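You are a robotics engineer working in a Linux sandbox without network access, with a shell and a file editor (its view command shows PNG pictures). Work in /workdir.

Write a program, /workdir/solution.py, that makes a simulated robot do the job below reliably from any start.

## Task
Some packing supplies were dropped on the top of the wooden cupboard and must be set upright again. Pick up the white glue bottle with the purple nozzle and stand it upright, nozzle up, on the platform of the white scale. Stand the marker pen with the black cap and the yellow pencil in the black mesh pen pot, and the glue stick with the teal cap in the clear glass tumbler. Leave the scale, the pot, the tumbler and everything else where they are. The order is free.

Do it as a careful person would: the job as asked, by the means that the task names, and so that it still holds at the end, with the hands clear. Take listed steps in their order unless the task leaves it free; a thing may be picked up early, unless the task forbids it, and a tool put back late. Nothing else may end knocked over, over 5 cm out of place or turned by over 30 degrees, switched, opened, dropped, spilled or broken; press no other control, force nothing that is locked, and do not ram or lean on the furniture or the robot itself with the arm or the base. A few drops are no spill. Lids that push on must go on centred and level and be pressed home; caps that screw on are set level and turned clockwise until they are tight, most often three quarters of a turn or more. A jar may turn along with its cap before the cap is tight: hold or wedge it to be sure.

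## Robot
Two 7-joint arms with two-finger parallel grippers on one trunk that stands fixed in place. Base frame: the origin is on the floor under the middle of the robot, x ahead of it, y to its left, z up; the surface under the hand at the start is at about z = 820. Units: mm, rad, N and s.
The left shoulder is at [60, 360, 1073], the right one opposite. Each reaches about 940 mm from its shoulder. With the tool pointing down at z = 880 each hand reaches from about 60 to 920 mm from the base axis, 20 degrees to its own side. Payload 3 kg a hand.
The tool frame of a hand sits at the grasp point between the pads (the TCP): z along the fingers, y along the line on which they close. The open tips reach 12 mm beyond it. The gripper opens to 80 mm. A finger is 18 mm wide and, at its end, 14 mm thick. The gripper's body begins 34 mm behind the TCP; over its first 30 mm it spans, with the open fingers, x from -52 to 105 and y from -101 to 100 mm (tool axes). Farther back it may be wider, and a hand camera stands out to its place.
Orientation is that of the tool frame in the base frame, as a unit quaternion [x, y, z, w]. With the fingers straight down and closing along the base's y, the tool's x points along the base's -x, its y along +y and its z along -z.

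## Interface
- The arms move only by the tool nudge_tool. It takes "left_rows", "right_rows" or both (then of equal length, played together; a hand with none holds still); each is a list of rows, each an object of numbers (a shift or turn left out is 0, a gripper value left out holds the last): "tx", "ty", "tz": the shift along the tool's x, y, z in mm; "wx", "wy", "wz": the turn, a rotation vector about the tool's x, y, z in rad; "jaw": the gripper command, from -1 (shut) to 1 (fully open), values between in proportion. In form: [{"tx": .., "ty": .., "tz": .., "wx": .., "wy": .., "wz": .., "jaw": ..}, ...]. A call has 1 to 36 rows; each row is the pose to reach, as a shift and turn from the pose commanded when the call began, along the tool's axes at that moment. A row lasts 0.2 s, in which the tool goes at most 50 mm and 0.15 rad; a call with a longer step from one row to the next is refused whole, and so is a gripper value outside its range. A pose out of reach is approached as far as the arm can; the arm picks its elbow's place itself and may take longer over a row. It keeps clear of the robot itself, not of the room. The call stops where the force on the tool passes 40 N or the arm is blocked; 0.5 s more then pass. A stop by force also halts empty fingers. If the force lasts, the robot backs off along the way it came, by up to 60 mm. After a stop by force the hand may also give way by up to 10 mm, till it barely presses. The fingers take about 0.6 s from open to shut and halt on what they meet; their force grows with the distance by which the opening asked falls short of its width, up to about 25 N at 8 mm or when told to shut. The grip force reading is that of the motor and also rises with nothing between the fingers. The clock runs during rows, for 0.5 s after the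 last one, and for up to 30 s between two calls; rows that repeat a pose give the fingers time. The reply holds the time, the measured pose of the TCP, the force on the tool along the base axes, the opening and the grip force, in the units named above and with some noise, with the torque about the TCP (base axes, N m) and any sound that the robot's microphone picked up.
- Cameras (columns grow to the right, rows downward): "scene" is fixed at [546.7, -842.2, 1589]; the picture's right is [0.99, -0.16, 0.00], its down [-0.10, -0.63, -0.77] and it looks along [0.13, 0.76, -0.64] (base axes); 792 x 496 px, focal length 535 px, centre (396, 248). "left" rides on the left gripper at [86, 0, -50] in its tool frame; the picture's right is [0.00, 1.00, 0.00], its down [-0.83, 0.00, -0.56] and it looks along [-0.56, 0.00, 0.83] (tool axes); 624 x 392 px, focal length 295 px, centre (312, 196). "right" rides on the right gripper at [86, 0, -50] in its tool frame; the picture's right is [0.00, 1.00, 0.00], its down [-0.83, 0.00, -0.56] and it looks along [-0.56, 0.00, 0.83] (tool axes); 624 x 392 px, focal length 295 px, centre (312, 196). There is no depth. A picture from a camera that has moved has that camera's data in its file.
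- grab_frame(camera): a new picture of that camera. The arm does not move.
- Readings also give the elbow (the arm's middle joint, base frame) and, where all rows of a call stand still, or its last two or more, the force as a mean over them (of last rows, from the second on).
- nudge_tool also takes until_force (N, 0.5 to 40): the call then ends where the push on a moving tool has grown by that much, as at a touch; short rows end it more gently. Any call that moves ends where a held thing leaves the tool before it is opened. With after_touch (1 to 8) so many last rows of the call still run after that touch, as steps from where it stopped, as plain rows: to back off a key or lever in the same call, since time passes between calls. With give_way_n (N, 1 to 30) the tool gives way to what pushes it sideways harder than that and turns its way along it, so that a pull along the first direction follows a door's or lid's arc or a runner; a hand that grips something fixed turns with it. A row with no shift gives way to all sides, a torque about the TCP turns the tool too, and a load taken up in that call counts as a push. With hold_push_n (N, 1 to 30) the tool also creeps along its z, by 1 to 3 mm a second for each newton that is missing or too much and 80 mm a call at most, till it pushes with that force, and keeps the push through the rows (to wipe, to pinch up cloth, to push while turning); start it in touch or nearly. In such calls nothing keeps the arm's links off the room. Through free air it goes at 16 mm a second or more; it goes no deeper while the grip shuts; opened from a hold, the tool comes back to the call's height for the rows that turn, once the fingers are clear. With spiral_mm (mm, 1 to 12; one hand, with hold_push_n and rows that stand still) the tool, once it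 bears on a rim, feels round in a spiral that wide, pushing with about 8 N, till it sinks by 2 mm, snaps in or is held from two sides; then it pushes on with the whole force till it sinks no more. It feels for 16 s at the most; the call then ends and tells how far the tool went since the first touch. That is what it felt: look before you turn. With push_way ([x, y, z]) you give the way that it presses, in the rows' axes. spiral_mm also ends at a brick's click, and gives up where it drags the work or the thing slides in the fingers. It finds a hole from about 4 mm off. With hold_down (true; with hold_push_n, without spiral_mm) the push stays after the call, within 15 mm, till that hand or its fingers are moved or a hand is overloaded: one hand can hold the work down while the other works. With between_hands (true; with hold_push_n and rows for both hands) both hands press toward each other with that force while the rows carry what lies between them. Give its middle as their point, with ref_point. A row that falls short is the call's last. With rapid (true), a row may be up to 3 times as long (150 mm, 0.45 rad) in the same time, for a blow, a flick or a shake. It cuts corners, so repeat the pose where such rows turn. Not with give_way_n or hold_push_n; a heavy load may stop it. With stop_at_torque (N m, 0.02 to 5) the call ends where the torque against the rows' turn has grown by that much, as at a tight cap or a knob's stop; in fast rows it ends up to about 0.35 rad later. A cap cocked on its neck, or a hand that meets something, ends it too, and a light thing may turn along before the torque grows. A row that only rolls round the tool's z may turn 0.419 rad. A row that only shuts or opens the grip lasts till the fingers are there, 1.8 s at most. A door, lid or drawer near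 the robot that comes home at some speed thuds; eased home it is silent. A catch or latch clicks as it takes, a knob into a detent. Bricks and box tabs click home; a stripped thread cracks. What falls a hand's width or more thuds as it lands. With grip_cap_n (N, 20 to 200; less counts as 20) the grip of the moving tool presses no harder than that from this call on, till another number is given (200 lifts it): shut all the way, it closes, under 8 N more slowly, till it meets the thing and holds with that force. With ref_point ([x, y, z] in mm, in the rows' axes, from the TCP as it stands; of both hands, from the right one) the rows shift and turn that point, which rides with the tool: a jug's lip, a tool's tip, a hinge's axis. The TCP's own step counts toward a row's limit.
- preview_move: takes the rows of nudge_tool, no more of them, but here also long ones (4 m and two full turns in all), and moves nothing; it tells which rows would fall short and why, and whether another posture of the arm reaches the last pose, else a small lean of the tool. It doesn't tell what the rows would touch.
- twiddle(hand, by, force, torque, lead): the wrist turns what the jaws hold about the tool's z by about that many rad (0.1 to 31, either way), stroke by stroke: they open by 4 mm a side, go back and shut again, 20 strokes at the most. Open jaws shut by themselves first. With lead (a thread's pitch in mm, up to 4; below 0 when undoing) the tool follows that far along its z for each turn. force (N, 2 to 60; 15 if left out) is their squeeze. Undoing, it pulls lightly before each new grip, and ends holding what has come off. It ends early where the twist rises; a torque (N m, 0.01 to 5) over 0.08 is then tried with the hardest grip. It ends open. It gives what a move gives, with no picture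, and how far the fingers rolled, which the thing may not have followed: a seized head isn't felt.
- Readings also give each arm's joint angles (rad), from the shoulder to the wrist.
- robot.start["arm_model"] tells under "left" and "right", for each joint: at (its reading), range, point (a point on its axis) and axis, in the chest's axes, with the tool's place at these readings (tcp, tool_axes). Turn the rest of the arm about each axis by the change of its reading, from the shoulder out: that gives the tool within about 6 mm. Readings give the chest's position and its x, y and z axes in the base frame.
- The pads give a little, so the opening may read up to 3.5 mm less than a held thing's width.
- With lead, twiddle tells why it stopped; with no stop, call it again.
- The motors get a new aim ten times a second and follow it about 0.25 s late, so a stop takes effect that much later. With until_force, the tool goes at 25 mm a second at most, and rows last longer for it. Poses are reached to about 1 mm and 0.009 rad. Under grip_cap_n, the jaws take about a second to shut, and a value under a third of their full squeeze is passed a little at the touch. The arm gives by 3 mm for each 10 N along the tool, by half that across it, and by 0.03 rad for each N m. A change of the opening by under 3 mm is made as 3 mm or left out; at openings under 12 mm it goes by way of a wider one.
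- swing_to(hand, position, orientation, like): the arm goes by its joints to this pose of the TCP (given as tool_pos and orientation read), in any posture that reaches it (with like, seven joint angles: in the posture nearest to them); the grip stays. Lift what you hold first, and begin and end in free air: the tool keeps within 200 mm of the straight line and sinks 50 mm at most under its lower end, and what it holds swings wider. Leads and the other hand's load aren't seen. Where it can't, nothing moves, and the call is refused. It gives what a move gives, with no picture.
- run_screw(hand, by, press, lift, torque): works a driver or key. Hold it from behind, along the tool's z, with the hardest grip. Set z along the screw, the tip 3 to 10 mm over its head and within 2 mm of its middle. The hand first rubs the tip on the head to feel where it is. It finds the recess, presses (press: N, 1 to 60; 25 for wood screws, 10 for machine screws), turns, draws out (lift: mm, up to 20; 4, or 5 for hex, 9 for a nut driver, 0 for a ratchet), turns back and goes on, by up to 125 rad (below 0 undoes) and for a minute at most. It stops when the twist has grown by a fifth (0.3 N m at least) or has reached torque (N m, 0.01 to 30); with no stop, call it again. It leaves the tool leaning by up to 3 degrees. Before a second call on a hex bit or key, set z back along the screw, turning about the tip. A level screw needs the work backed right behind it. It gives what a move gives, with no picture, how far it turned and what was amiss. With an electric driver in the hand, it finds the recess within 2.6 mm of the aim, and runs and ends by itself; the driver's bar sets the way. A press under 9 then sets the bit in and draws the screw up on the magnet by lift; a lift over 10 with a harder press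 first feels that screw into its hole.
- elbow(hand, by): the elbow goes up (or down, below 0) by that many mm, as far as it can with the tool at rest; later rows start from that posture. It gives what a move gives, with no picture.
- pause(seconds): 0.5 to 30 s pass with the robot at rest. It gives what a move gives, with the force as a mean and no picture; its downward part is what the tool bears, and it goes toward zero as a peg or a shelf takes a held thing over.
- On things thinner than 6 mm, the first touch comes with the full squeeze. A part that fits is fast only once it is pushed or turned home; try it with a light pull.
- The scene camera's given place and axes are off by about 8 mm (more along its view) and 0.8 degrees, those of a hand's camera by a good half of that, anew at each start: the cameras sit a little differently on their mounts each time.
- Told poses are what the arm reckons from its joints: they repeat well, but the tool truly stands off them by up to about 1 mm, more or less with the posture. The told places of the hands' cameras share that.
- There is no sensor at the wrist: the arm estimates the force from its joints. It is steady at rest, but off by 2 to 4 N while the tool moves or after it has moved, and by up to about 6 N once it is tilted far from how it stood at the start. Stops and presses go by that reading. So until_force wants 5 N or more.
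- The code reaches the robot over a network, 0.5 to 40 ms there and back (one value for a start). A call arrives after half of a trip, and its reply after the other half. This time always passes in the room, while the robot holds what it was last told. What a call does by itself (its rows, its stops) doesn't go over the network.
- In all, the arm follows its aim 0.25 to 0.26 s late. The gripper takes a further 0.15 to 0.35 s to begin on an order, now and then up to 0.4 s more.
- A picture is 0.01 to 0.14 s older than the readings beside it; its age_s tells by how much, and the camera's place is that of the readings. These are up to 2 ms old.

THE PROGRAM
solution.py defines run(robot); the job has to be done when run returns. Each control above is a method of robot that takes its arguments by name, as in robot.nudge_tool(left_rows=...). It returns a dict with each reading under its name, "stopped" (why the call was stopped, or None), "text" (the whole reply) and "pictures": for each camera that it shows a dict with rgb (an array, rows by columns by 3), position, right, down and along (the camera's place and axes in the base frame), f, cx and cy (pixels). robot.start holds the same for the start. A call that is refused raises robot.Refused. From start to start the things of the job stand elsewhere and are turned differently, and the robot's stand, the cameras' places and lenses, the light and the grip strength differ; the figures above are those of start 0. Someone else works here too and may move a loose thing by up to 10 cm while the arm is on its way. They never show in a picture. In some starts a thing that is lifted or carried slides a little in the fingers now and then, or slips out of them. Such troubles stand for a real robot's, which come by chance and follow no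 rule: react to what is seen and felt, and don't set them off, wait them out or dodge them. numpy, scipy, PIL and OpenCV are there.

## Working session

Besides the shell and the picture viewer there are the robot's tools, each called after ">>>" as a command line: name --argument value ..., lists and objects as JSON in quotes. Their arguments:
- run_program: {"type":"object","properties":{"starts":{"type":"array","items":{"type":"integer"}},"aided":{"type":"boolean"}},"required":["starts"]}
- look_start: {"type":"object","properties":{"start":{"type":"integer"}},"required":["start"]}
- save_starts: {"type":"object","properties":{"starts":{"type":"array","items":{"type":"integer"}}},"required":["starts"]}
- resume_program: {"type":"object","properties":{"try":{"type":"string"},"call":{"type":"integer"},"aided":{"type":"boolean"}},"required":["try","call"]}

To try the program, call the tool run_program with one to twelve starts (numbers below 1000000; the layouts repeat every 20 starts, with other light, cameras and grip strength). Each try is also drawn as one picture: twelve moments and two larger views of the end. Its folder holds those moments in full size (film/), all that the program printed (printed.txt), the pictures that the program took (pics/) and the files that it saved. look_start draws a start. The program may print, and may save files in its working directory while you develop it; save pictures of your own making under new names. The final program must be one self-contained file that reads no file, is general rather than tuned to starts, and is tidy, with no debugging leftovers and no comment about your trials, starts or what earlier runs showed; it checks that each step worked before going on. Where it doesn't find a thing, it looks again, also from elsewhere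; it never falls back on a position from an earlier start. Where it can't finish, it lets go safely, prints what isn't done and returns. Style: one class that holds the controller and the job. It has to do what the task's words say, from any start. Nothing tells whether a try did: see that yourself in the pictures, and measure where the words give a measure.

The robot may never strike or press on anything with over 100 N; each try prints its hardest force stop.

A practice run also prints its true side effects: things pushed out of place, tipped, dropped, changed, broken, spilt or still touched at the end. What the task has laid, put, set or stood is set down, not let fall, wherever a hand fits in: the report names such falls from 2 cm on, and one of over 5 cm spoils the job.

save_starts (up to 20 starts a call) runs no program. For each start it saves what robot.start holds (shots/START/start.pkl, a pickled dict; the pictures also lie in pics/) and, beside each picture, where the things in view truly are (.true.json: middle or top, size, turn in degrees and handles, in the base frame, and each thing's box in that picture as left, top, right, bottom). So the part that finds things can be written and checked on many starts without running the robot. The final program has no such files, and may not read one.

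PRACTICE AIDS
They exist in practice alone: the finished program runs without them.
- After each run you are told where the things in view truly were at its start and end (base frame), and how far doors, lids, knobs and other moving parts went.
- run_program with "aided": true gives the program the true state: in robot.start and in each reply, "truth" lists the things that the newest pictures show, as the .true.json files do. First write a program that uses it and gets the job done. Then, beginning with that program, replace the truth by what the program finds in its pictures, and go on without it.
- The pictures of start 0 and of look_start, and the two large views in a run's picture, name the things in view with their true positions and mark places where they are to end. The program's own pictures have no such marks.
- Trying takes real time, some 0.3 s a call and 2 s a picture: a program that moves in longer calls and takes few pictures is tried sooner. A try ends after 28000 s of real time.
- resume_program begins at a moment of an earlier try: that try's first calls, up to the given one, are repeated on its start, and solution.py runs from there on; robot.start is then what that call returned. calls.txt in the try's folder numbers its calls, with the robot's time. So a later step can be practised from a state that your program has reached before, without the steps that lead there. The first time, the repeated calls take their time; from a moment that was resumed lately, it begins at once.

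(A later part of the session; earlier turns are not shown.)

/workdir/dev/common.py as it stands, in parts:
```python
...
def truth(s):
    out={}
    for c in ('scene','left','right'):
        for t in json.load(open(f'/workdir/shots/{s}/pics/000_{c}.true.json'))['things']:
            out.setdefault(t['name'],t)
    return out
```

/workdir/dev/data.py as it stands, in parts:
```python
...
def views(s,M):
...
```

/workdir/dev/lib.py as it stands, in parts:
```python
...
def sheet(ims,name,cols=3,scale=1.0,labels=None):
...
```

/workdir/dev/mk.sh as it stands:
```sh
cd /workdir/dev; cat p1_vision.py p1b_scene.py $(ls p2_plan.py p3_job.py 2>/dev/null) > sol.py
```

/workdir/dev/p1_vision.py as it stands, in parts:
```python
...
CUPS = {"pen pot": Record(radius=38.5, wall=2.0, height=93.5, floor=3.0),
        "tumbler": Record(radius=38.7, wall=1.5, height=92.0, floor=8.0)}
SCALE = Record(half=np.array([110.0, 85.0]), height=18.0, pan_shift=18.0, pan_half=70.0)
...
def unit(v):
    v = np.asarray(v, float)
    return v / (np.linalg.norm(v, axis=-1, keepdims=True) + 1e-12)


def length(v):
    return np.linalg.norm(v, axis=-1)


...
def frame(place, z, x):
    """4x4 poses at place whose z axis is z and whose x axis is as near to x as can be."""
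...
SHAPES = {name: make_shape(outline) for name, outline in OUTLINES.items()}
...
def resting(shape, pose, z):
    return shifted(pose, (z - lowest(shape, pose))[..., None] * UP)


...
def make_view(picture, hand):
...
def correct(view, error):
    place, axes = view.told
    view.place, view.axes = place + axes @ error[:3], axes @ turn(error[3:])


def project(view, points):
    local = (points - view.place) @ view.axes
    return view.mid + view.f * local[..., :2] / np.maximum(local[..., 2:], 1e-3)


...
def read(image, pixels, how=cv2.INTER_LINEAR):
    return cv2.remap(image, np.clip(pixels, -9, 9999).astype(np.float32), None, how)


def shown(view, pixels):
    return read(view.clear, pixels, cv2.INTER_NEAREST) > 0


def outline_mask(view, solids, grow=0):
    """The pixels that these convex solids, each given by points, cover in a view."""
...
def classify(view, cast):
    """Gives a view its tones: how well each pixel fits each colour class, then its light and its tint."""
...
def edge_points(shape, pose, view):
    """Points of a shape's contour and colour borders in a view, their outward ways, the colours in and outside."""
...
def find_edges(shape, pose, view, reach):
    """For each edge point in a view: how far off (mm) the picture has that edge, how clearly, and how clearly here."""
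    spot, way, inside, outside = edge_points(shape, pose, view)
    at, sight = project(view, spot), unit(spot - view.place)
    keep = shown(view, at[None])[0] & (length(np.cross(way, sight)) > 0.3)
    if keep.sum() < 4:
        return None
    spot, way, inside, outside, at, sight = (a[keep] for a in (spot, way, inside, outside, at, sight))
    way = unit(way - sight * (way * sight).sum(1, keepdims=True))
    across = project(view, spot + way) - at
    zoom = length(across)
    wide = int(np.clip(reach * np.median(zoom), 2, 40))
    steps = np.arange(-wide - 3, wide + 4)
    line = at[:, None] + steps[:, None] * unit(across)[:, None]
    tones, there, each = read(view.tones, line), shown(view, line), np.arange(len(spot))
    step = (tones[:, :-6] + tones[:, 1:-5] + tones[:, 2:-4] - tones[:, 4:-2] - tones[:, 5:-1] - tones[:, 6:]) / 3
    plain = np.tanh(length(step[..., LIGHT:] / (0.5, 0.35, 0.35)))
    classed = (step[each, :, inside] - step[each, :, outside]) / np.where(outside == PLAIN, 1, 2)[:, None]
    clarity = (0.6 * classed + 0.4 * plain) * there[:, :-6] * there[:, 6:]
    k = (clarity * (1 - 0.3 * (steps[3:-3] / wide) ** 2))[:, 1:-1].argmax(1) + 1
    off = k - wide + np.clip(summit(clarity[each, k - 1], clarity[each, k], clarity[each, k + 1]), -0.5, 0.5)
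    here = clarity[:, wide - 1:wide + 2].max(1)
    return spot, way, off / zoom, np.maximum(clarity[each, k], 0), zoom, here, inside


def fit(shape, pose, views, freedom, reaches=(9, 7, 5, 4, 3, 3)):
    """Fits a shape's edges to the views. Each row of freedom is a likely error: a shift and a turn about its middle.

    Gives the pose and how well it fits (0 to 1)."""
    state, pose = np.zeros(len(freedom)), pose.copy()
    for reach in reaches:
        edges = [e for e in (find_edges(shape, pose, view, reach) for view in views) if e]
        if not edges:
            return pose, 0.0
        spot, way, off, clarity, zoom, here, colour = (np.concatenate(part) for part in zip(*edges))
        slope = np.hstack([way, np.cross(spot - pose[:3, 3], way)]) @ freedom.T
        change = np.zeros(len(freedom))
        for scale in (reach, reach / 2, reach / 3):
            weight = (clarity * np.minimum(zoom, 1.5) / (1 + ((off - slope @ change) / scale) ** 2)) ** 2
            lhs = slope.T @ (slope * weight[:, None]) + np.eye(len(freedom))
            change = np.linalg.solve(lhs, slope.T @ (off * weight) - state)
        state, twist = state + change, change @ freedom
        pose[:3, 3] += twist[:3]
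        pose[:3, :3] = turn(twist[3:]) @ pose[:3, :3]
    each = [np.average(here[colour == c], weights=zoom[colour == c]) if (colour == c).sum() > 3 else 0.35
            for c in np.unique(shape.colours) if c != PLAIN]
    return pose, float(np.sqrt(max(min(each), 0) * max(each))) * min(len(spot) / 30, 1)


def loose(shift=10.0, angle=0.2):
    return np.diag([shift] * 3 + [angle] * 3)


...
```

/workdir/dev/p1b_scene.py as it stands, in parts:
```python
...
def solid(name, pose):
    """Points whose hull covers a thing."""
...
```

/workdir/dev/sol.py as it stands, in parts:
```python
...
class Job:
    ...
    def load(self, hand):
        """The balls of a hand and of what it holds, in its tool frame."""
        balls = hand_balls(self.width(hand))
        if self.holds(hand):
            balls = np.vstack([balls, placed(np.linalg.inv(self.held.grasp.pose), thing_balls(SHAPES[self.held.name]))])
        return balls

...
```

```bash
cd /workdir/dev; cat p3_job.py; cat lib.py | head -100
```

```text
# ---------------------------------------------------------------- the controller and the job

class Job:
    """Drives the robot through the job. A step that fails raises RuntimeError, and its thing is tried anew."""

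    def __init__(self, robot):
        self.robot, self.readings = robot, dict(robot.start)
        arms = {}
        for hand in HANDS:
            view = make_view(robot.start["pictures"][hand], hand)
            camera = np.linalg.inv(self.tool(hand)) @ frame(view.place, view.axes[:, 2], view.axes[:, 0])
            arms[hand] = make_arm(robot.start["arm_model"][hand], np.array(robot.start["chest position"]), camera)
        self.world = Record(arms=arms, postures={hand: self.posture(hand) for hand in HANDS}, z=820.0, poses={}, other=None)
        self.mounts, self.casts, self.scans = dict.fromkeys(HANDS, np.zeros(6)), {}, []
        self.held, self.parked = None, set()

    # Readings and motion

    def call(self, control, **arguments):
        """Works a control and takes over its readings; gives why it was stopped, if it was."""
        try:
            reply = getattr(self.robot, control)(**arguments)
        except self.robot.Refused as refusal:
            raise RuntimeError(f"{control} was refused: {refusal}") from refusal
        self.readings.update(reply)
        self.world.postures = {hand: self.posture(hand) for hand in HANDS}
        if self.held and self.width(self.held.hand) < 0.4 * self.held.grasp.width:
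            name, self.held = self.held.name, None
            self.world.poses.pop(name, None)
            raise RuntimeError(f"the {name} slipped out of the fingers")
        return reply["stopped"]

    def tool(self, hand):
        axes = Rotation.from_quat(self.readings[f"{hand}_orientation"]).as_matrix()
        return frame(np.array(self.readings[f"{hand}_tool_pos"], float), axes[:, 2], axes[:, 0])

    def posture(self, hand):
        return np.array(self.readings[f"{hand}_joint angles"], float)

    def width(self, hand):
        return self.readings[f"{hand}_width"]

    def holds(self, hand):
        return self.held is not None and self.held.hand == hand

    def held_pose(self):
        return self.tool(self.held.hand) @ np.linalg.inv(self.held.grasp.pose)

    def load(self, hand):
        """The balls of a hand and of what it holds, in its tool frame."""
        balls = hand_balls(self.width(hand))
        if self.holds(hand):
            balls = np.vstack([balls, placed(np.linalg.inv(self.held.grasp.pose), thing_balls(SHAPES[self.held.name]))])
        return balls

    def body(self, hand, load):
        joints = forward(self.world.arms[hand], self.posture(hand)[None])[1][0]
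        return np.vstack([placed(self.tool(hand), load), link_balls(joints)])

    def world_for(self, hand):
        """The world with the other arm in it."""
        return Record(**{**vars(self.world), "other": self.body(OTHER[hand], self.load(OTHER[hand]))})

    def glide(self, ways, pace=40.0, **guard):
        """Takes tools along straight lines through the poses given for each hand, at pace mm a row."""
        stops = {}
        for hand, poses in ways.items():
            steps = np.linalg.inv(self.tool(hand)) @ np.reshape(poses, (-1, 4, 4))
            stops[hand] = np.vstack([np.zeros(6), np.c_[steps[:, :3, 3], Rotation.from_matrix(steps[:, :3, :3]).as_rotvec()]])
        legs = np.abs(np.diff(list(stops.values()), axis=1))
        counts = np.ceil(np.maximum(length(legs[..., :3]) / pace, length(legs[..., 3:]) / 0.12).max(0) + 1e-6).astype(int)
        rows = {f"{hand}_rows": [dict(zip(("tx", "ty", "tz", "wx", "wy", "wz"), row.tolist()))
                                 for a, b, count in zip(way, way[1:], counts) for row in np.linspace(a, b, count + 1)[1:]]
                for hand, way in stops.items()}
        self.parked -= ways.keys()
        return self.call("nudge_tool", **rows, **guard)

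    def move(self, hand, poses, pace=40.0, **guard):
        """Glides one tool through free air and checks that it got there."""
        stopped = self.glide({hand: poses}, pace, **guard)
        if stopped or length(self.tool(hand)[:3, 3] - np.reshape(poses, (-1, 4, 4))[-1, :3, 3]) > 5:
            raise RuntimeError(f"the {hand} hand did not get there: {stopped or 'out of reach'}")

    def set_jaws(self, hand, opening):
        self.call("nudge_tool", **{f"{hand}_rows": [{"jaw": float(opening / 40 - 1)}] * 3})

    def swing(self, hand, goal):
        """Takes an arm to a posture by a way that keeps clear of everything; tells whether there was one."""
        world, arm = self.world_for(hand), self.world.arms[hand]
        for spread in (0.45, 0.8):
            hops = route(world, hand, goal, self.load(hand), self.holds(hand), spread)
            if hops:
                break
        else:
            return False
        self.parked.discard(hand)
        for posture, pose in zip(hops, forward(arm, np.array(hops))[0]):
            stopped = self.call("swing_to", hand=hand, position=pose[:3, 3].tolist(), like=posture.tolist(),
                                orientation=Rotation.from_matrix(pose[:3, :3]).as_quat().tolist())
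            if stopped:
                raise RuntimeError(f"the {hand} arm was stopped: {stopped}")
        return True

    def park(self, hand):
        if hand not in self.parked:
            poses = np.array([pointing(PARKING * (1, SIDE[hand], 1), spin) for spin in range(0, 360, 45)])
            postures, cost = best_postures(self.world_for(hand), hand, poses)
            cost += length(postures - self.posture(hand))
            if not any(self.swing(hand, postures[k]) for k in np.argsort(cost)[:3] if np.isfinite(cost[k])):
                raise RuntimeError(f"the {hand} arm found no way out")
            self.parked.add(hand)

    def enter(self, hand, pose, posture):
        """Takes a tool to the pose from which a stroke begins."""
        step = np.linalg.inv(self.tool(hand)) @ pose
        if length(step[:3, 3]) < 25 and np.trace(step[:3, :3]) > 2.9 and np.abs(posture - self.posture(hand)).max() < 0.6:
            self.move(hand, pose)
            return True
        self.park(OTHER[hand])
        if not self.swing(hand, posture):
            raise RuntimeError(f"the {hand} arm found no way there")
        return False

    # Looking

    def snap(self, *hands):
        """Views from these hands' cameras, with the robot's own body marked."""
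        self.call("pause", seconds=0.5)
        views, fingers = [], len(FINGER)
        for hand in hands:
            view = make_view(self.robot.grab_frame(camera=hand)["pictures"][hand], hand)
            own, other = (self.body(h, hand_balls(self.width(h))) for h in (hand, OTHER[hand]))
            parts = [balls[k:k + fingers] for balls in (own, other) for k in (0, fingers)]
            view.robot = [skin(balls) for balls in parts + list(other[2 * fingers:, None])]
            correct(view, self.mounts[hand])
            view.clear = (~outline_mask(view, view.robot, 8 if self.casts else 25)).astype(np.uint8)
            if self.casts:
                classify(view, self.casts[hand])
            views.append(view)
        return views

    def aim(self, hand, wish, targets):
        """Brings a hand's camera to see the targets from near the wished place; tells whether it could."""
        postures = vantages(self.world_for(hand), hand, np.array(wish, float), np.reshape(targets, (-1, 3)), self.load(hand))
        return any(self.swing(hand, posture) for posture in postures)

    def look(self, wish, targets):
        """Views of the targets from near the wished place, by the hand of that side."""
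        hand = "left" if wish[1] > 0 else "right"
        hand = OTHER[hand] if self.holds(hand) else hand
        if not self.held and abs(self.tool(OTHER[hand])[1, 3] - wish[1]) < 450:
            self.park(OTHER[hand])
        return self.snap(hand) if self.aim(hand, wish, targets) else []

    def scan(self):
        """Views of the whole top from above."""
        (_, back), (right, left), z, views = self.world.x, self.world.y, self.world.z, []
        for y, ahead in ((right + 450, 0), (right + 150, 0), (right + 750, 0), (left - 550, 300), (left - 400, 0)):
            views += self.look((back - 190, y, z + 380), (back - 190, y + ahead, z + 0.4 * ahead))
        return views

    def learn_room(self):
        """Calibrates the cameras on the views taken so far and finds the top's height and edges."""
        self.mounts, self.world.z = calibrate(self.scans, self.world.z)
        for view in self.scans:
            view.clear = (~outline_mask(view, view.robot, 8)).astype(np.uint8)
        self.casts = {h: colour_cast([v for v in self.scans if v.hand == h], self.world.z) for h in HANDS}
        for view in self.scans:
            classify(view, self.casts[view.hand])
        self.world.x, self.world.y = find_top(self.scans, self.world.z)

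    def learn_clutter(self, views):
        """Marks the known things in new views and works out what else stands on the top."""
        for view in views:
            view.known = outline_mask(view, [solid(*thing) for thing in self.world.poses.items()], 3).astype(np.uint8)
        self.world.clutter = ndimage.distance_transform_edt(~carve(self.scans, self.world), CELL).astype(np.float32)

    def survey(self):
        for place, *angles in SURVEY:
            self.glide({h: pointing(np.multiply(place, (1, SIDE[h], 1)), *np.multiply(angles, (SIDE[h], 1, SIDE[h])))
                        for h in HANDS})
            self.scans += self.snap(*HANDS)
        self.learn_room()
        self.learn_clutter(self.scans)
        self.scans += self.scan()
        self.learn_room()
        for name in SURE:
            self.locate(name, self.scans)
        self.learn_clutter(self.scans)

    def locate(self, name, views, near=None):
        """Finds a thing in views, near a place or anywhere on the top; tells whether it did."""
        x, y = (self.world.x, self.world.y) if near is None else np.add.outer(near[:2], (-115, 115))
        if self.held:
            views = [hiding(view, [solid(self.held.name, self.held_pose())]) for view in views]
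        pose, quality = find(self.world, name, views, x, y) if views else (None, 0)
        if quality > SURE[name]:
            self.world.poses[name] = pose
        return quality > SURE[name]

    def relocate(self, name, views=()):
        """Finds a thing anew: in these views, else from two sides of where it was, else over the whole top."""
        if name in self.world.poses:
            near, views = self.world.poses[name][:3, 3], list(views)
            if self.locate(name, views, near):
                return
            for offset in ((-60, -40, 300), (-170, 110, 260)):
                views += self.look(near + offset, near)
                if self.locate(name, views, near):
                    return
            del self.world.poses[name]
        if not self.locate(name, self.scan()):
            raise RuntimeError(f"the {name} is not to be seen")

    def check_grip(self, views):
        """Finds how the held thing sits in the fingers."""
        shape, tool, pose = SHAPES[self.held.name], self.tool(self.held.hand), self.held_pose()
        (x, y, z), arm = tool[:3, :3].T, pose[:3, 3] - tool[:3, 3]
        freedom = np.array([np.r_[6 * x, 0, 0, 0], np.r_[0.7 * y, 0, 0, 0], np.r_[6 * z, 0, 0, 0]]
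                           + [np.r_[np.cross(way, arm), way] for way in (0.02 * x, 0.15 * y, 0.02 * z, 0.1 * pose[:3, 2])])
        fits = [fit(shape, pose, views, freedom)]
        if fits[0][1] < 0.75:
            for slide, angle in zip(*combinations((-14, 0, 14), np.radians((-40, -25, -12, 0, 12, 25, 40)))):
                guess = tool @ frame(np.zeros(3), heading(0, np.degrees(angle)), (1, 0, 0)) @ np.linalg.inv(tool) @ pose
                pose_there, quality = fit(shape, shifted(guess, slide * guess[:3, 2]), views, freedom)
                fits.append((pose_there, quality - 0.06))
        pose, quality = max(fits, key=lambda fitted: fitted[1])
        if quality > 0.5:
            self.held.grasp = Record(pose=np.linalg.inv(pose) @ tool, width=self.held.grasp.width, cost=0.0)
        return quality > 0.5

    # Taking and setting down

    def take(self, name, option):
        """Picks a thing up; tells whether it was where the plan had it."""
        hand, shape = option.hand, SHAPES[name]
        self.set_jaws(hand, 80)
        self.enter(hand, shifted(option.tool, option.empty[1]), option.entry)
        for back in (HOVER, 40):
            if back < HOVER:
                self.set_jaws(hand, option.opening)
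                self.move(hand, shifted(option.tool, -back * option.tool[:3, 2]), 25)
            before = self.world.poses[name]
            found = self.locate(name, self.snap(hand), before[:3, 3])
            fresh = options_for(self.world, hand, name, rolled(shape, self.world.poses[name])[None], [option.grasp],
                                bias=0.05 * length((rolled(shape, self.world.poses[name]) @ option.grasp.pose
                                                    - option.tool)[:, :3, :3].reshape(-1, 9)) * 200).get((0, 0))
            if not found or not fresh or length(moved(fresh.tool, PALM[:, :3]) - moved(option.tool, PALM[:, :3])).max() > 30:
                self.move(hand, shifted(option.tool, option.empty[1]))
                if not found:
                    self.relocate(name)
                return False
            option = fresh
        self.move(hand, shifted(option.tool, -28 * option.tool[:3, 2]))
        if name == "pencil":
            self.move(hand, shifted(option.tool, 4 * UP), 5, until_force=8)
            if self.glide({hand: shifted(option.tool, -3 * UP)}, 0.5, until_force=5):
                self.glide({hand: shifted(self.tool(hand), 1.5 * UP)})
        else:
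            self.move(hand, option.tool, 5, until_force=8)
        self.set_jaws(hand, 0)
        if not -6 < self.width(hand) - option.grasp.width < 4 or self.width(hand) < 2:
            self.set_jaws(hand, option.opening)
            self.move(hand, shifted(option.tool, option.empty), 25)
            self.relocate(name)
            return False
        del self.world.poses[name]
        self.held = Record(hand=hand, name=name, grasp=option.grasp)
        self.move(hand, shifted(option.tool, option.loaded), 15)
        self.check_grip(self.snap(hand))
        return True

    def plan_put(self, home, pose):
        """How to set the held thing down: in that pose if it can be, else otherwise at home, else on a free spot."""
        hand, name, grasp = self.held.hand, self.held.name, self.held.grasp
        poses, bias, rise = goal_poses(self.world, name) if home else (rolled(SHAPES[name], pose), 0.0, SETTING)
        bias = bias + np.minimum(length(poses[:, :3, 3] - pose[:3, 3]) / 10 + 5 * length(poses[:, :3, 0] - pose[:3, 0]), 4)
        options = options_for(self.world, hand, name, poses[None], [grasp], rise, bias, tries=40)
        if not options:
            home, options = False, options_for(self.world, hand, name, spare_poses(self.world, name), [grasp], SETTING)
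        if not options:
            raise RuntimeError(f"there is no way to set the {name} down")
        return home, min(options.values(), key=lambda option: option.cost)

    def put(self, home, pose):
        """Sets the held thing down, at its home or on a free spot, while the other hand watches."""
        hand, name, watcher = self.held.hand, self.held.name, OTHER[self.held.hand]
        for attempt in range(6):
            home, option = self.plan_put(home, pose)
            pose, place = option.thing, option.thing[:3, 3]
            if self.enter(hand, shifted(option.tool, option.loaded[1]), option.entry) and attempt:
                break
            lifted = shifted(pose, option.loaded[1])
            targets = np.vstack([place, moved(lifted, np.outer((-0.9, 0), SHAPES[name].half * UP))])
            self.aim(watcher, place + (-170, 210 * SIDE[watcher], 230), targets)
            views = self.snap(hand, watcher)
            self.check_grip(views)
            if home:
                before = self.world.poses[HOMES[name]][:3, 3]
                self.relocate(HOMES[name], views)
                pose = shifted(pose, self.world.poses[HOMES[name]][:3, 3] - before)
        else:
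            raise RuntimeError(f"the place for the {name} keeps changing")
        self.move(hand, shifted(option.tool, 7 * UP), 5, until_force=9)
        standing = tilt_of(pose[:3, 2]) < 5
        self.glide({hand: shifted(option.tool, (-5 if standing else -0.5) * UP)}, 0.8, until_force=5)
        self.world.poses[name], self.held = pose, None
        self.set_jaws(hand, option.opening)
        self.move(hand, shifted(option.tool, option.empty), 15)
        self.relocate(name, self.snap(hand, watcher))

    # The job

    def back_off(self):
        """After a failed step: sets down what is held and takes the hands up."""
        for hand in HANDS:
            if self.tool(hand)[2, 3] < self.world.z + 170:
                if not self.holds(hand):
                    self.set_jaws(hand, min(self.width(hand) + 12, 80))
                way = UP if self.holds(hand) else -self.tool(hand)[:3, 2]
                self.glide({hand: shifted(self.tool(hand), 80 * way)}, 15)
        if self.held:
            self.put(False, resting(SHAPES[self.held.name], self.held_pose(), self.world.z))

    def deliver(self, name):
        """Brings a thing home, by as many moves as it takes."""
        for _ in range(8):
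            try:
                for needed in (HOMES[name], name):
                    if needed not in self.world.poses:
                        self.relocate(needed)
                if is_home(self.world, name):
                    return
                plan = plan_move(self.world, name)
                if plan is None:
                    return
                _, take, home, put = plan
                if self.take(name, take):
                    self.put(home, put.thing)
            except RuntimeError as trouble:
                print(trouble)
                self.back_off()

    def run(self):
        self.survey()
        names = list(HOMES)
        if "glue bottle" in self.world.poses and tilt_of(self.world.poses["glue bottle"][:3, 2]) < 75:
            names.sort(key=lambda name: name != "glue bottle")
        for name in names:
            self.deliver(name)
        for hand in HANDS:
            self.park(hand)
        for name in HOMES:
            if not is_home(self.world, name):
                print(f"Not done: the {name} is not in its place at the {HOMES[name]}.")


def run(robot):
    Job(robot).run()
import numpy as np, pickle, math
from scipy.spatial.transform import Rotation as Rot
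def unit(v):
    v=np.asarray(v,float); return v/np.linalg.norm(v,axis=-1,keepdims=True)
def rv(v): return Rot.from_rotvec(v).as_matrix()
DOWN=np.diag([-1.,1,-1])
def orient(yaw=0,tilt=0,tdir=0):
    """tool down, spun by yaw about base z, then leaned so the fingers point toward azimuth tdir (deg)"""
    y,t,d=np.radians([yaw,tilt,tdir])
    return rv(t*np.array([np.sin(d),-np.cos(d),0]))@rv([0,0,y])@DOWN
def frame(z,x):
    z=unit(z); x=np.asarray(x,float); x=unit(x-z*(x@z)); return np.stack([x,np.cross(z,x),z],1)
class Kin:
    def __init__(s,m,chest):
        s.at=np.array(m['at']); s.lo,s.hi=np.array(m['range']).T
        s.pt=np.array(m['point'])+chest; s.ax=unit(m['axis']); s.tcp=np.array(m['tcp'])+chest
        s.R=Rot.from_matrix(np.array(m['tool_axes']).T).as_matrix()
        s.K=np.array([np.cross(np.eye(3),a) for a in s.ax]); s.K2=s.K@s.K
    def fk(s,q):
        q=np.atleast_2d(q); n=len(q); d=q-s.at
        R=np.tile(np.eye(3),(n,1,1)); t=np.zeros((n,3)); P=np.empty((n,7,3)); A=np.empty((n,7,3))
        for j in range(7):
            P[:,j]=R@s.pt[j]+t; A[:,j]=R@s.ax[j]
            R=R@(np.eye(3)+np.sin(d[:,j])[:,None,None]*s.K[j]+(1-np.cos(d[:,j]))[:,None,None]*s.K2[j])
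            t=P[:,j]-R@s.pt[j]
        return R@s.tcp+t,R@s.R,P,A
class Bot:
    def __init__(s,robot):
        s.r=robot; s.st=dict(robot.start); s.log=[]
        s.kin={h:Kin(robot.start['arm_model'][h],np.array(robot.start['chest position'])) for h in('left','right')}
    def pose(s,h): return np.array(s.st[h+'_tool_pos']),Rot.from_quat(s.st[h+'_orientation']).as_matrix()
    def q(s,h): return np.array(s.st[h+'_joint angles'])
    def call(s,name,**k):
        r=getattr(s.r,name)(**k); s.st.update({a:b for a,b in r.items() if a!='pictures'})
        if r.get('stopped'): print('STOP',r['stopped'])
        for l in r['text'].split('\n'):
            if 'short' in l or 'sound' in l or 'heard' in l: print(l)
        return r
    def rows(s,h,p,R,via=None,step=45,astep=.14,n=None):
        p0,R0=s.pose(h); d=R0.T@(np.asarray(p,float)-p0)
        Rs=[np.eye(3)]+([R0.T@via] if via is not None else [])+[R0.T@R]
        ws=[Rot.from_matrix(a.T@b).as_rotvec() for a,b in zip(Rs,Rs[1:])]; L=[np.linalg.norm(w)+1e-9 for w in ws]
        need=max(1,math.ceil(np.linalg.norm(d)/step),math.ceil(sum(L)/astep))
        if n is None: return need
        out=[]
        for i in range(1,n+1):
            a=sum(L)*i/n; k=0
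            if a>L[0]+1e-9: a-=L[0]; k=1
            w=Rot.from_matrix(Rs[k]@rv(ws[k]*a/L[k])).as_rotvec()
            out.append(dict(zip(('tx','ty','tz','wx','wy','wz'),map(float,[*(d*i/n),*w]))))
        return out
    def move(s,jaw=None,opts={},**T):
        n=max(s.rows(h,*t) for h,t in T.items())
        k={h+'_rows':s.rows(h,*t,n=n) for h,t in T.items()}
        if jaw is not None:
            for v in k.values():
                for r in v: r['jaw']=jaw
        return s.call('nudge_tool',**k,**opts)
    def snap(s,c,**extra):
        r=s.r.grab_frame(camera=c); p=r['pictures'][c]
        p=dict(p,cam=c,st={k:v for k,v in s.st.items() if k not in('pictures','text','truth','arm_model')},truth=r.get('truth'),**extra); s.log.append(p); return p
    def save(s,name='log.pkl'): pickle.dump(s.log,open(name,'wb'))
def proj(p,X):
    d=np.asarray(X,float)-p['position']; z=d@p['along']
    return np.stack([p['cx']+p['f']*(d@p['right'])/z,p['cy']+p['f']*(d@p['down'])/z],-1)
def logR(R):
    return Rot.from_matrix(R).as_rotvec()
def ik(k,p,R,q0,its=60,rest=None):
    p=np.atleast_2d(p); R=np.asarray(R).reshape(-1,3,3); q=np.broadcast_to(q0,(len(p),7)).copy()
    for i in range(its):
        t,Q,P,A=k.fk(q)
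        e=np.concatenate([(p-t)/300,logR(R@Q.transpose(0,2,1))],1)
        J=np.concatenate([np.cross(A,t[:,None]-P)/300,A],2).transpose(0,2,1)
        n=np.linalg.norm(e,axis=1,keepdims=True); e=e*np.minimum(1,.3/(n+1e-9))
        G=J@J.transpose(0,2,1)+1e-3*np.eye(6)
        dq=(J.transpose(0,2,1)@np.linalg.solve(G,e[...,None]))[...,0]
        q=np.clip(q+dq,k.lo+.05,k.hi-.05)
    return q,n[:,0]
def swing(b,h,p,R,q=None):
    if q is None:
        q,e=ik(b.kin[h],p,R,b.q(h)); q=q[0]
    t=b.st['t']; q0=b.q(h)
    r=b.call('swing_to',hand=h,position=[float(x) for x in p],orientation=[float(x) for x in Rot.from_matrix(R).as_quat()],like=[float(x) for x in q])
def sheet(ims,name,cols=3,scale=1.0,labels=None):
    import cv2
    ims=[cv2.resize(np.ascontiguousarray(i if i.ndim==3 else np.dstack([i]*3)).astype(np.uint8),None,fx=scale,fy=scale,interpolation=cv2.INTER_AREA if scale<1 else cv2.INTER_CUBIC) for i in ims]
    H=max(i.shape[0] for i in ims);W=max(i.shape[1] for i in ims); rows=-(-len(ims)//cols)
    o=np.zeros((rows*H,cols*W,3),np.uint8)
    for k,i in enumerate(ims):
        cv2.putText(i,str(labels[k] if labels else k),(3,16),0,.55,(255,255,0),2)
        o[k//cols*H:k//cols*H+i.shape[0],k%cols*W:k%cols*W+i.shape[1]]=i
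    cv2.imwrite('/workdir/view/'+name+'.png',o[...,::-1])
```

```bash
cd /workdir/runs/007_start1; ls; sed -n 46,58p calls.txt | cut -c1-400; sed -n 205,214p calls.txt | cut -c1-300; ls pics | head -5; ls pics | wc -l; cat printed.txt | head -20
```

```text
calls.txt
film
film.png
log.txt
pics
printed.txt
solution.py
views.pkl
46 90.8 s grab_frame
47 93.1 s nudge_tool
48 94.4 s nudge_tool
49 95.4 s pause
50 95.4 s grab_frame
51 97.0 s nudge_tool
52 98.7 s nudge_tool
53 100.4 s nudge_tool
54 101.6 s nudge_tool
55 103.1 s nudge_tool
56 104.9 s nudge_tool
57 107.0 s swing_to
58 108.1 s pause
205 328.9 s grab_frame
206 331.2 s nudge_tool
207 332.3 s nudge_tool
208 333.4 s pause
209 333.4 s grab_frame
210 335.4 s nudge_tool
211 337.1 s nudge_tool
212 338.8 s nudge_tool
213 340.4 s nudge_tool
214 341.9 s nudge_tool
000_left.json
000_left.png
000_right.json
000_right.png
000_scene.json
170
the glue stick slipped out of the fingers
the glue stick is not to be seen
the glue stick slipped out of the fingers
the glue stick is not to be seen
the glue bottle slipped out of the fingers
CRASH v2.remap(image, np.clip(pixels, -9, 9999).astype(np.float32), None, how)
           ~~~~~~~~~^^^^^^^^^^^^^^^^^^^^^^^^^^^^^^^^^^^^^^^^^^^^^^^^^^^^^^^^^^^^^^^^
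cv2.error: OpenCV(4.12.0) /io/opencv/modules/imgproc/src/imgwarp.cpp:1703: error: (-215:Assertion failed) !_map1.empty() in function 'remap'
```

View /workdir/runs/007_start1/film.png

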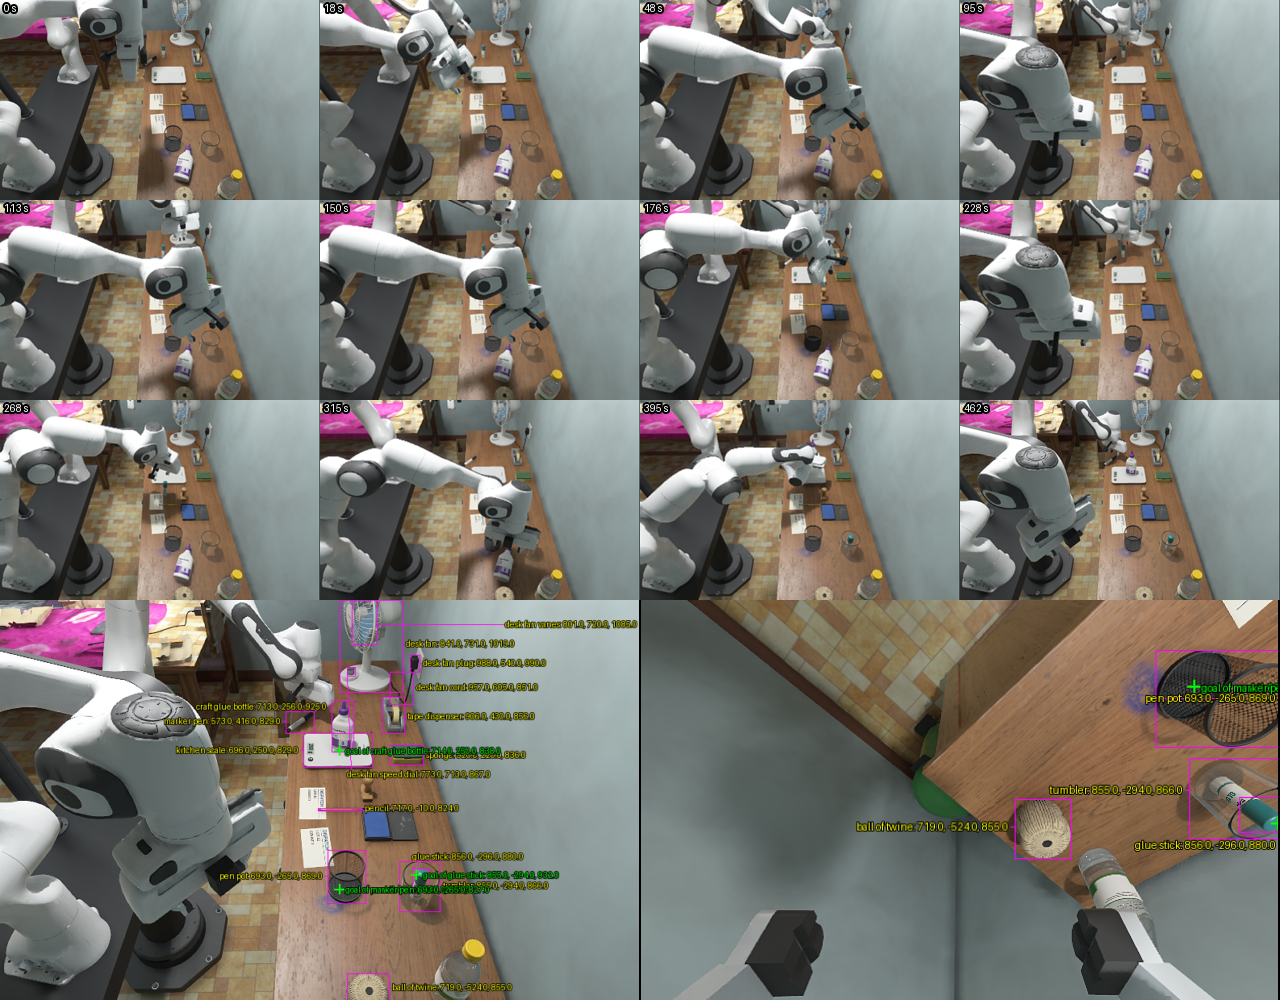

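```bash
cd /workdir/dev; cat > rv.py <<'EOF'
"""load a run's records: R=load('007_start1'); R.view(id) ; draw overlays"""
import pickle,sys,glob,numpy as np,cv2,sol as M
from lib import sheet
from scipy.spatial.transform import Rotation as Rot
np.set_printoptions(precision=1,suppress=True,linewidth=200)
NAMES={'glue stick':'glue stick','glue bottle':'craft glue bottle','marker':'marker pen','pencil':'pencil','scale':'kitchen scale','pen pot':'pen pot','tumbler':'tumbler'}
class Run:
    def __init__(s,name):
        d=glob.glob('/workdir/runs/'+name+'*')[0]; f=open(d+'/views.pkl','rb'); s.recs=[]; s.raw={}
        while True:
            try: r=pickle.load(f)
            except EOFError: break
            if r[0]=='view': s.raw[r[1]]=r[2]
            else: s.recs.append(r)
        c=[r for r in s.recs if r[0]=='clutter']
        s.cams=c[-1][2]['cams'] if c else {}; s.casts=c[-1][2]['casts'] if c else None; s.cl=c
    def view(s,i):
        d=s.raw[i]; v=M.make_view(d['pic'],d['hand']); v.id=i; v.robot=d['robot']; v.rgb=d['pic']['rgb']; M.correct(v,d['mount'])
        if i in s.cams: v.place,v.axes=s.cams[i]
        v.clear=(~M.outline_mask(v,v.robot,8)).astype(np.uint8); M.classify(v,d['cast'] if i not in s.cams and d['cast'] is not None else s.casts[d['hand']]); v.truth=d['truth']
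        return v
    def world(s,rec):
        w=rec[2]['world']; c=[r for r in s.cl if r[1]<=rec[1]][-1][2]
        held=np.unpackbits(c['held'])[:np.prod(c['shape'])].reshape(c['shape'])>0
        w.clutter=M.ndimage.distance_transform_edt(~held,M.CELL).astype(np.float32); return w
    def finds(s,name=None): return [r for r in s.recs if r[0]=='find' and name in(None,r[2]['name'])]
def draw(v,items,zoom=1,crop=None):
    im=v.rgb.copy(); im[v.clear==0]=im[v.clear==0]*0.6+np.array([60,0,0]); im=cv2.resize(im,None,fx=zoom,fy=zoom,interpolation=cv2.INTER_CUBIC)
    for name,P,col in items:
        pts=M.edge_points(M.SHAPES[name],P,v)[0] if name in M.SHAPES else M.solid(name,P)
        for p in M.project(v,pts):
            if np.abs(p).max()<3000: cv2.circle(im,tuple(np.rint((p+.5)*zoom-.5).astype(int)),1,col,-1)
    return im
if __name__=='__main__':
    R=Run(sys.argv[1]); ids=[int(a) for a in sys.argv[2].split(',')]; ims=[]
    for i in ids:
        v=R.view(i); it=[(r[2]['name'],r[2]['result'][0],(0,255,0)) for r in R.finds() if i in r[2]['ids'] and len(r[2]['ids'])<5]
        it+=[(r[2]['held'].name,r[2]['tool']@np.linalg.inv(r[2]['held'].grasp.pose),(255,255,0)) for r in R.recs if r[0]=='grip' and i in r[2]['ids']]
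        ims.append(draw(v,it))
    sheet(ims,'a',2 if len(ims)<5 else 3,1.0 if len(ims)<5 else .85,ids)
EOF
python rv.py 007 17,18,43,48,49,50,55,56,57,59,67,68
```

```text
(no output)
```

View /workdir/view/a.png

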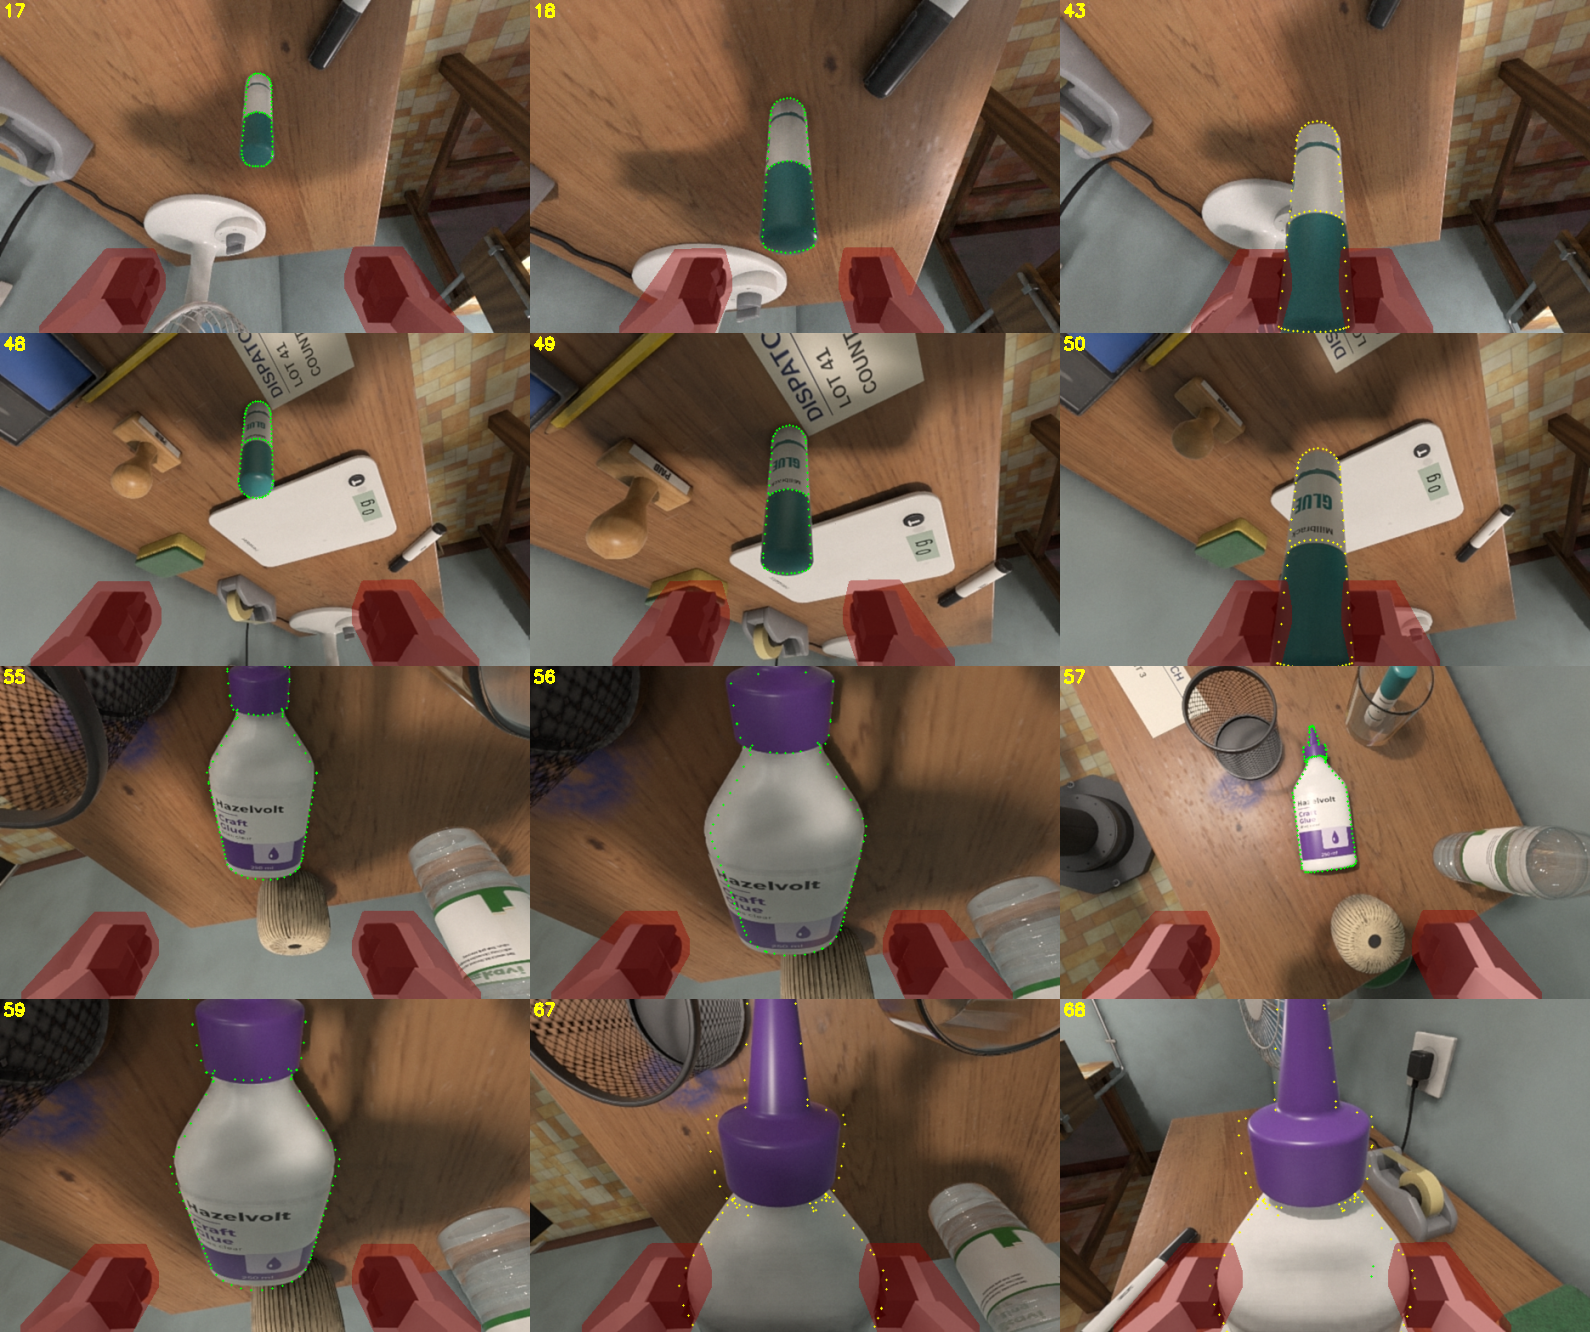

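```bash
cd /workdir/dev; cat > t6.py <<'EOF'
from rv import *
R=Run('007')
t=R.raw[17]['truth']
for k in('glue stick','craft glue bottle','marker pen','pencil','tumbler','pen pot','kitchen scale'): print(t.get(k))
for i in (18,19,30,31,43,44,59,60,67,68,79): print(i,R.raw[i]['n'],{k:(R.raw[i]['truth'][k]['centre'],R.raw[i]['truth'][k]['tilt']) for k in('glue stick','craft glue bottle')})
EOF
python t6.py
```

```text
{'name': 'glue stick', 'centre': [670.0, 480.0, 868.0], 'size': [25.0, 24.0, 97.0], 'yaw': 87.0, 'tilt': 0, 'foot_top_z': [820.0, 917.0]}
{'name': 'craft glue bottle', 'centre': [744.0, -362.0, 841.0], 'size': [66.0, 42.0, 175.0], 'yaw': -19.0, 'tilt': 90, 'foot_top_z': [818.0, 863.0]}
{'name': 'marker pen', 'centre': [573.0, 416.0, 829.0], 'size': [135.0, 20.0, 18.0], 'yaw': 51.0, 'tilt': 0, 'foot_top_z': [820.0, 838.0]}
{'name': 'pencil', 'centre': [717.0, -10.0, 824.0], 'size': [172.0, 8.0, 8.0], 'yaw': 0.0, 'tilt': 1, 'foot_top_z': [820.0, 829.0]}
{'name': 'tumbler', 'centre': [855.0, -294.0, 866.0], 'size': [80.0, 78.0, 92.0], 'yaw': 74.0, 'tilt': 0, 'foot_top_z': [820.0, 912.0]}
{'name': 'pen pot', 'centre': [693.0, -265.0, 869.0], 'size': [80.0, 80.0, 98.0], 'yaw': -51.0, 'tilt': 0, 'foot_top_z': [820.0, 918.0]}
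{'name': 'kitchen scale', 'centre': [696.0, 250.0, 829.0], 'size': [170.0, 220.0, 18.0], 'yaw': -90.0, 'tilt': 0, 'foot_top_z': [820.0, 838.0]}
18 50 {'glue stick': ([670.0, 480.0, 868.0], 0), 'craft glue bottle': ([744.0, -362.0, 841.0], 90)}
19 59 {'glue stick': ([670.0, 480.0, 868.0], 0), 'craft glue bottle': ([744.0, -362.0, 841.0], 90)}
30 95 {'glue stick': ([670.0, 480.0, 868.0], 0), 'craft glue bottle': ([744.0, -362.0, 841.0], 90)}
31 104 {'glue stick': ([668.0, 482.0, 868.0], 0), 'craft glue bottle': ([744.0, -362.0, 841.0], 90)}
43 146 {'glue stick': ([667.0, 481.0, 1003.0], 0), 'craft glue bottle': ([744.0, -362.0, 841.0], 90)}
44 151 {'glue stick': ([667.0, 78.0, 938.0], 1), 'craft glue bottle': ([744.0, -362.0, 841.0], 90)}
59 209 {'glue stick': ([856.0, -296.0, 880.0], 0), 'craft glue bottle': ([744.0, -362.0, 841.0], 90)}
60 218 {'glue stick': ([856.0, -296.0, 880.0], 0), 'craft glue bottle': ([743.0, -368.0, 841.0], 90)}
67 247 {'glue stick': ([856.0, -296.0, 880.0], 0), 'craft glue bottle': ([744.0, -368.0, 976.0], 90)}
68 253 {'glue stick': ([856.0, -296.0, 880.0], 0), 'craft glue bottle': ([713.0, 255.0, 996.0], 3)}
79 285 {'glue stick': ([856.0, -296.0, 880.0], 0), 'craft glue bottle': ([713.0, 256.0, 925.0], 0)}
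```

```bash
cd /workdir/dev; python - <<'EOF'
import re
s=open('p1_vision.py').read()
s=s.replace('''    spot, way, inside, outside = edge_points(shape, pose, view)
    at, sight = project(view, spot), unit(spot - view.place)
    keep = shown(view, at[None])[0] & (length(np.cross(way, sight)) > 0.3)
''','''    spot, way, inside, outside = edge_points(shape, pose, view)
    if len(spot) < 4:
        return None
    at, sight = project(view, spot), unit(spot - view.place)
    keep = shown(view, at[None])[0] & (length(np.cross(way, sight)) > 0.3)
''')
s=s.replace('''    zoom = length(across)
    wide = int(np.clip(reach * np.median(zoom), 2, 40))
    steps = np.arange(-wide - 3, wide + 4)
    line = at[:, None] + steps[:, None] * unit(across)[:, None]
''','''    zoom = np.minimum(length(across), 1.3)
    wide = max(int(reach * np.median(zoom)), 2)
    steps = np.arange(-wide - 3, wide + 4)
    line = at[:, None] + steps[:, None] * (across / zoom[:, None])[:, None]
''')
s=s.replace("clarity * np.minimum(zoom, 1.5) /","clarity * zoom /")
s=s.replace('height=92.0, floor=8.0','height=92.0, floor=11.5')
open('p1_vision.py','w').write(s)
EOF
sh mk.sh; cat > t6.py <<'EOF'
from rv import *
R=Run('007'); sh=M.SHAPES['glue bottle']
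ims=[]
for ids in ([55,56,57,58,59],[65,66]):
    V=[R.view(i) for i in ids]
    P=[r[2]['result'][0] for r in R.finds('glue bottle') if r[2]['ids']==[ids[-1]]][0]
    ax=P[:3,2]*(1,1,0); P=M.resting(sh,M.frame(P[:3,3],ax,np.cross(M.UP,ax)),820.4)
    P,q=M.fit(sh,P,V,M.loose()[[0,1,5]]); print(P[:3,3],q,V[0].truth['craft glue bottle']['centre'])
    for v in V[:3]: ims.append(draw(v,[('glue bottle',P,(0,255,0))],2)[:,300:950])
v=R.view(69); g=[r[2] for r in R.recs if r[0]=='grip' and 69 in r[2]['ids']][0]; P=g['tool']@np.linalg.inv(g['held'].grasp.pose)
P,q=M.fit(sh,P,[R.view(68),v],M.loose()); print(P[:3,3],q,v.truth['craft glue bottle']['centre'])
ims.append(draw(v,[('glue bottle',P,(0,255,0))],2)[:,300:950])
sheet(ims,'a',3,.9)
EOF
python t6.py
```

```text
[ 743.7 -365.3  841.4] 0.7978949133354484 [744.0, -362.0, 841.0]
[ 743.  -372.   841.4] 0.8131211967071704 [743.0, -368.0, 841.0]
[712.1 253.4 995.1] 0.7261897165575842 [713.0, 255.0, 996.0]
```

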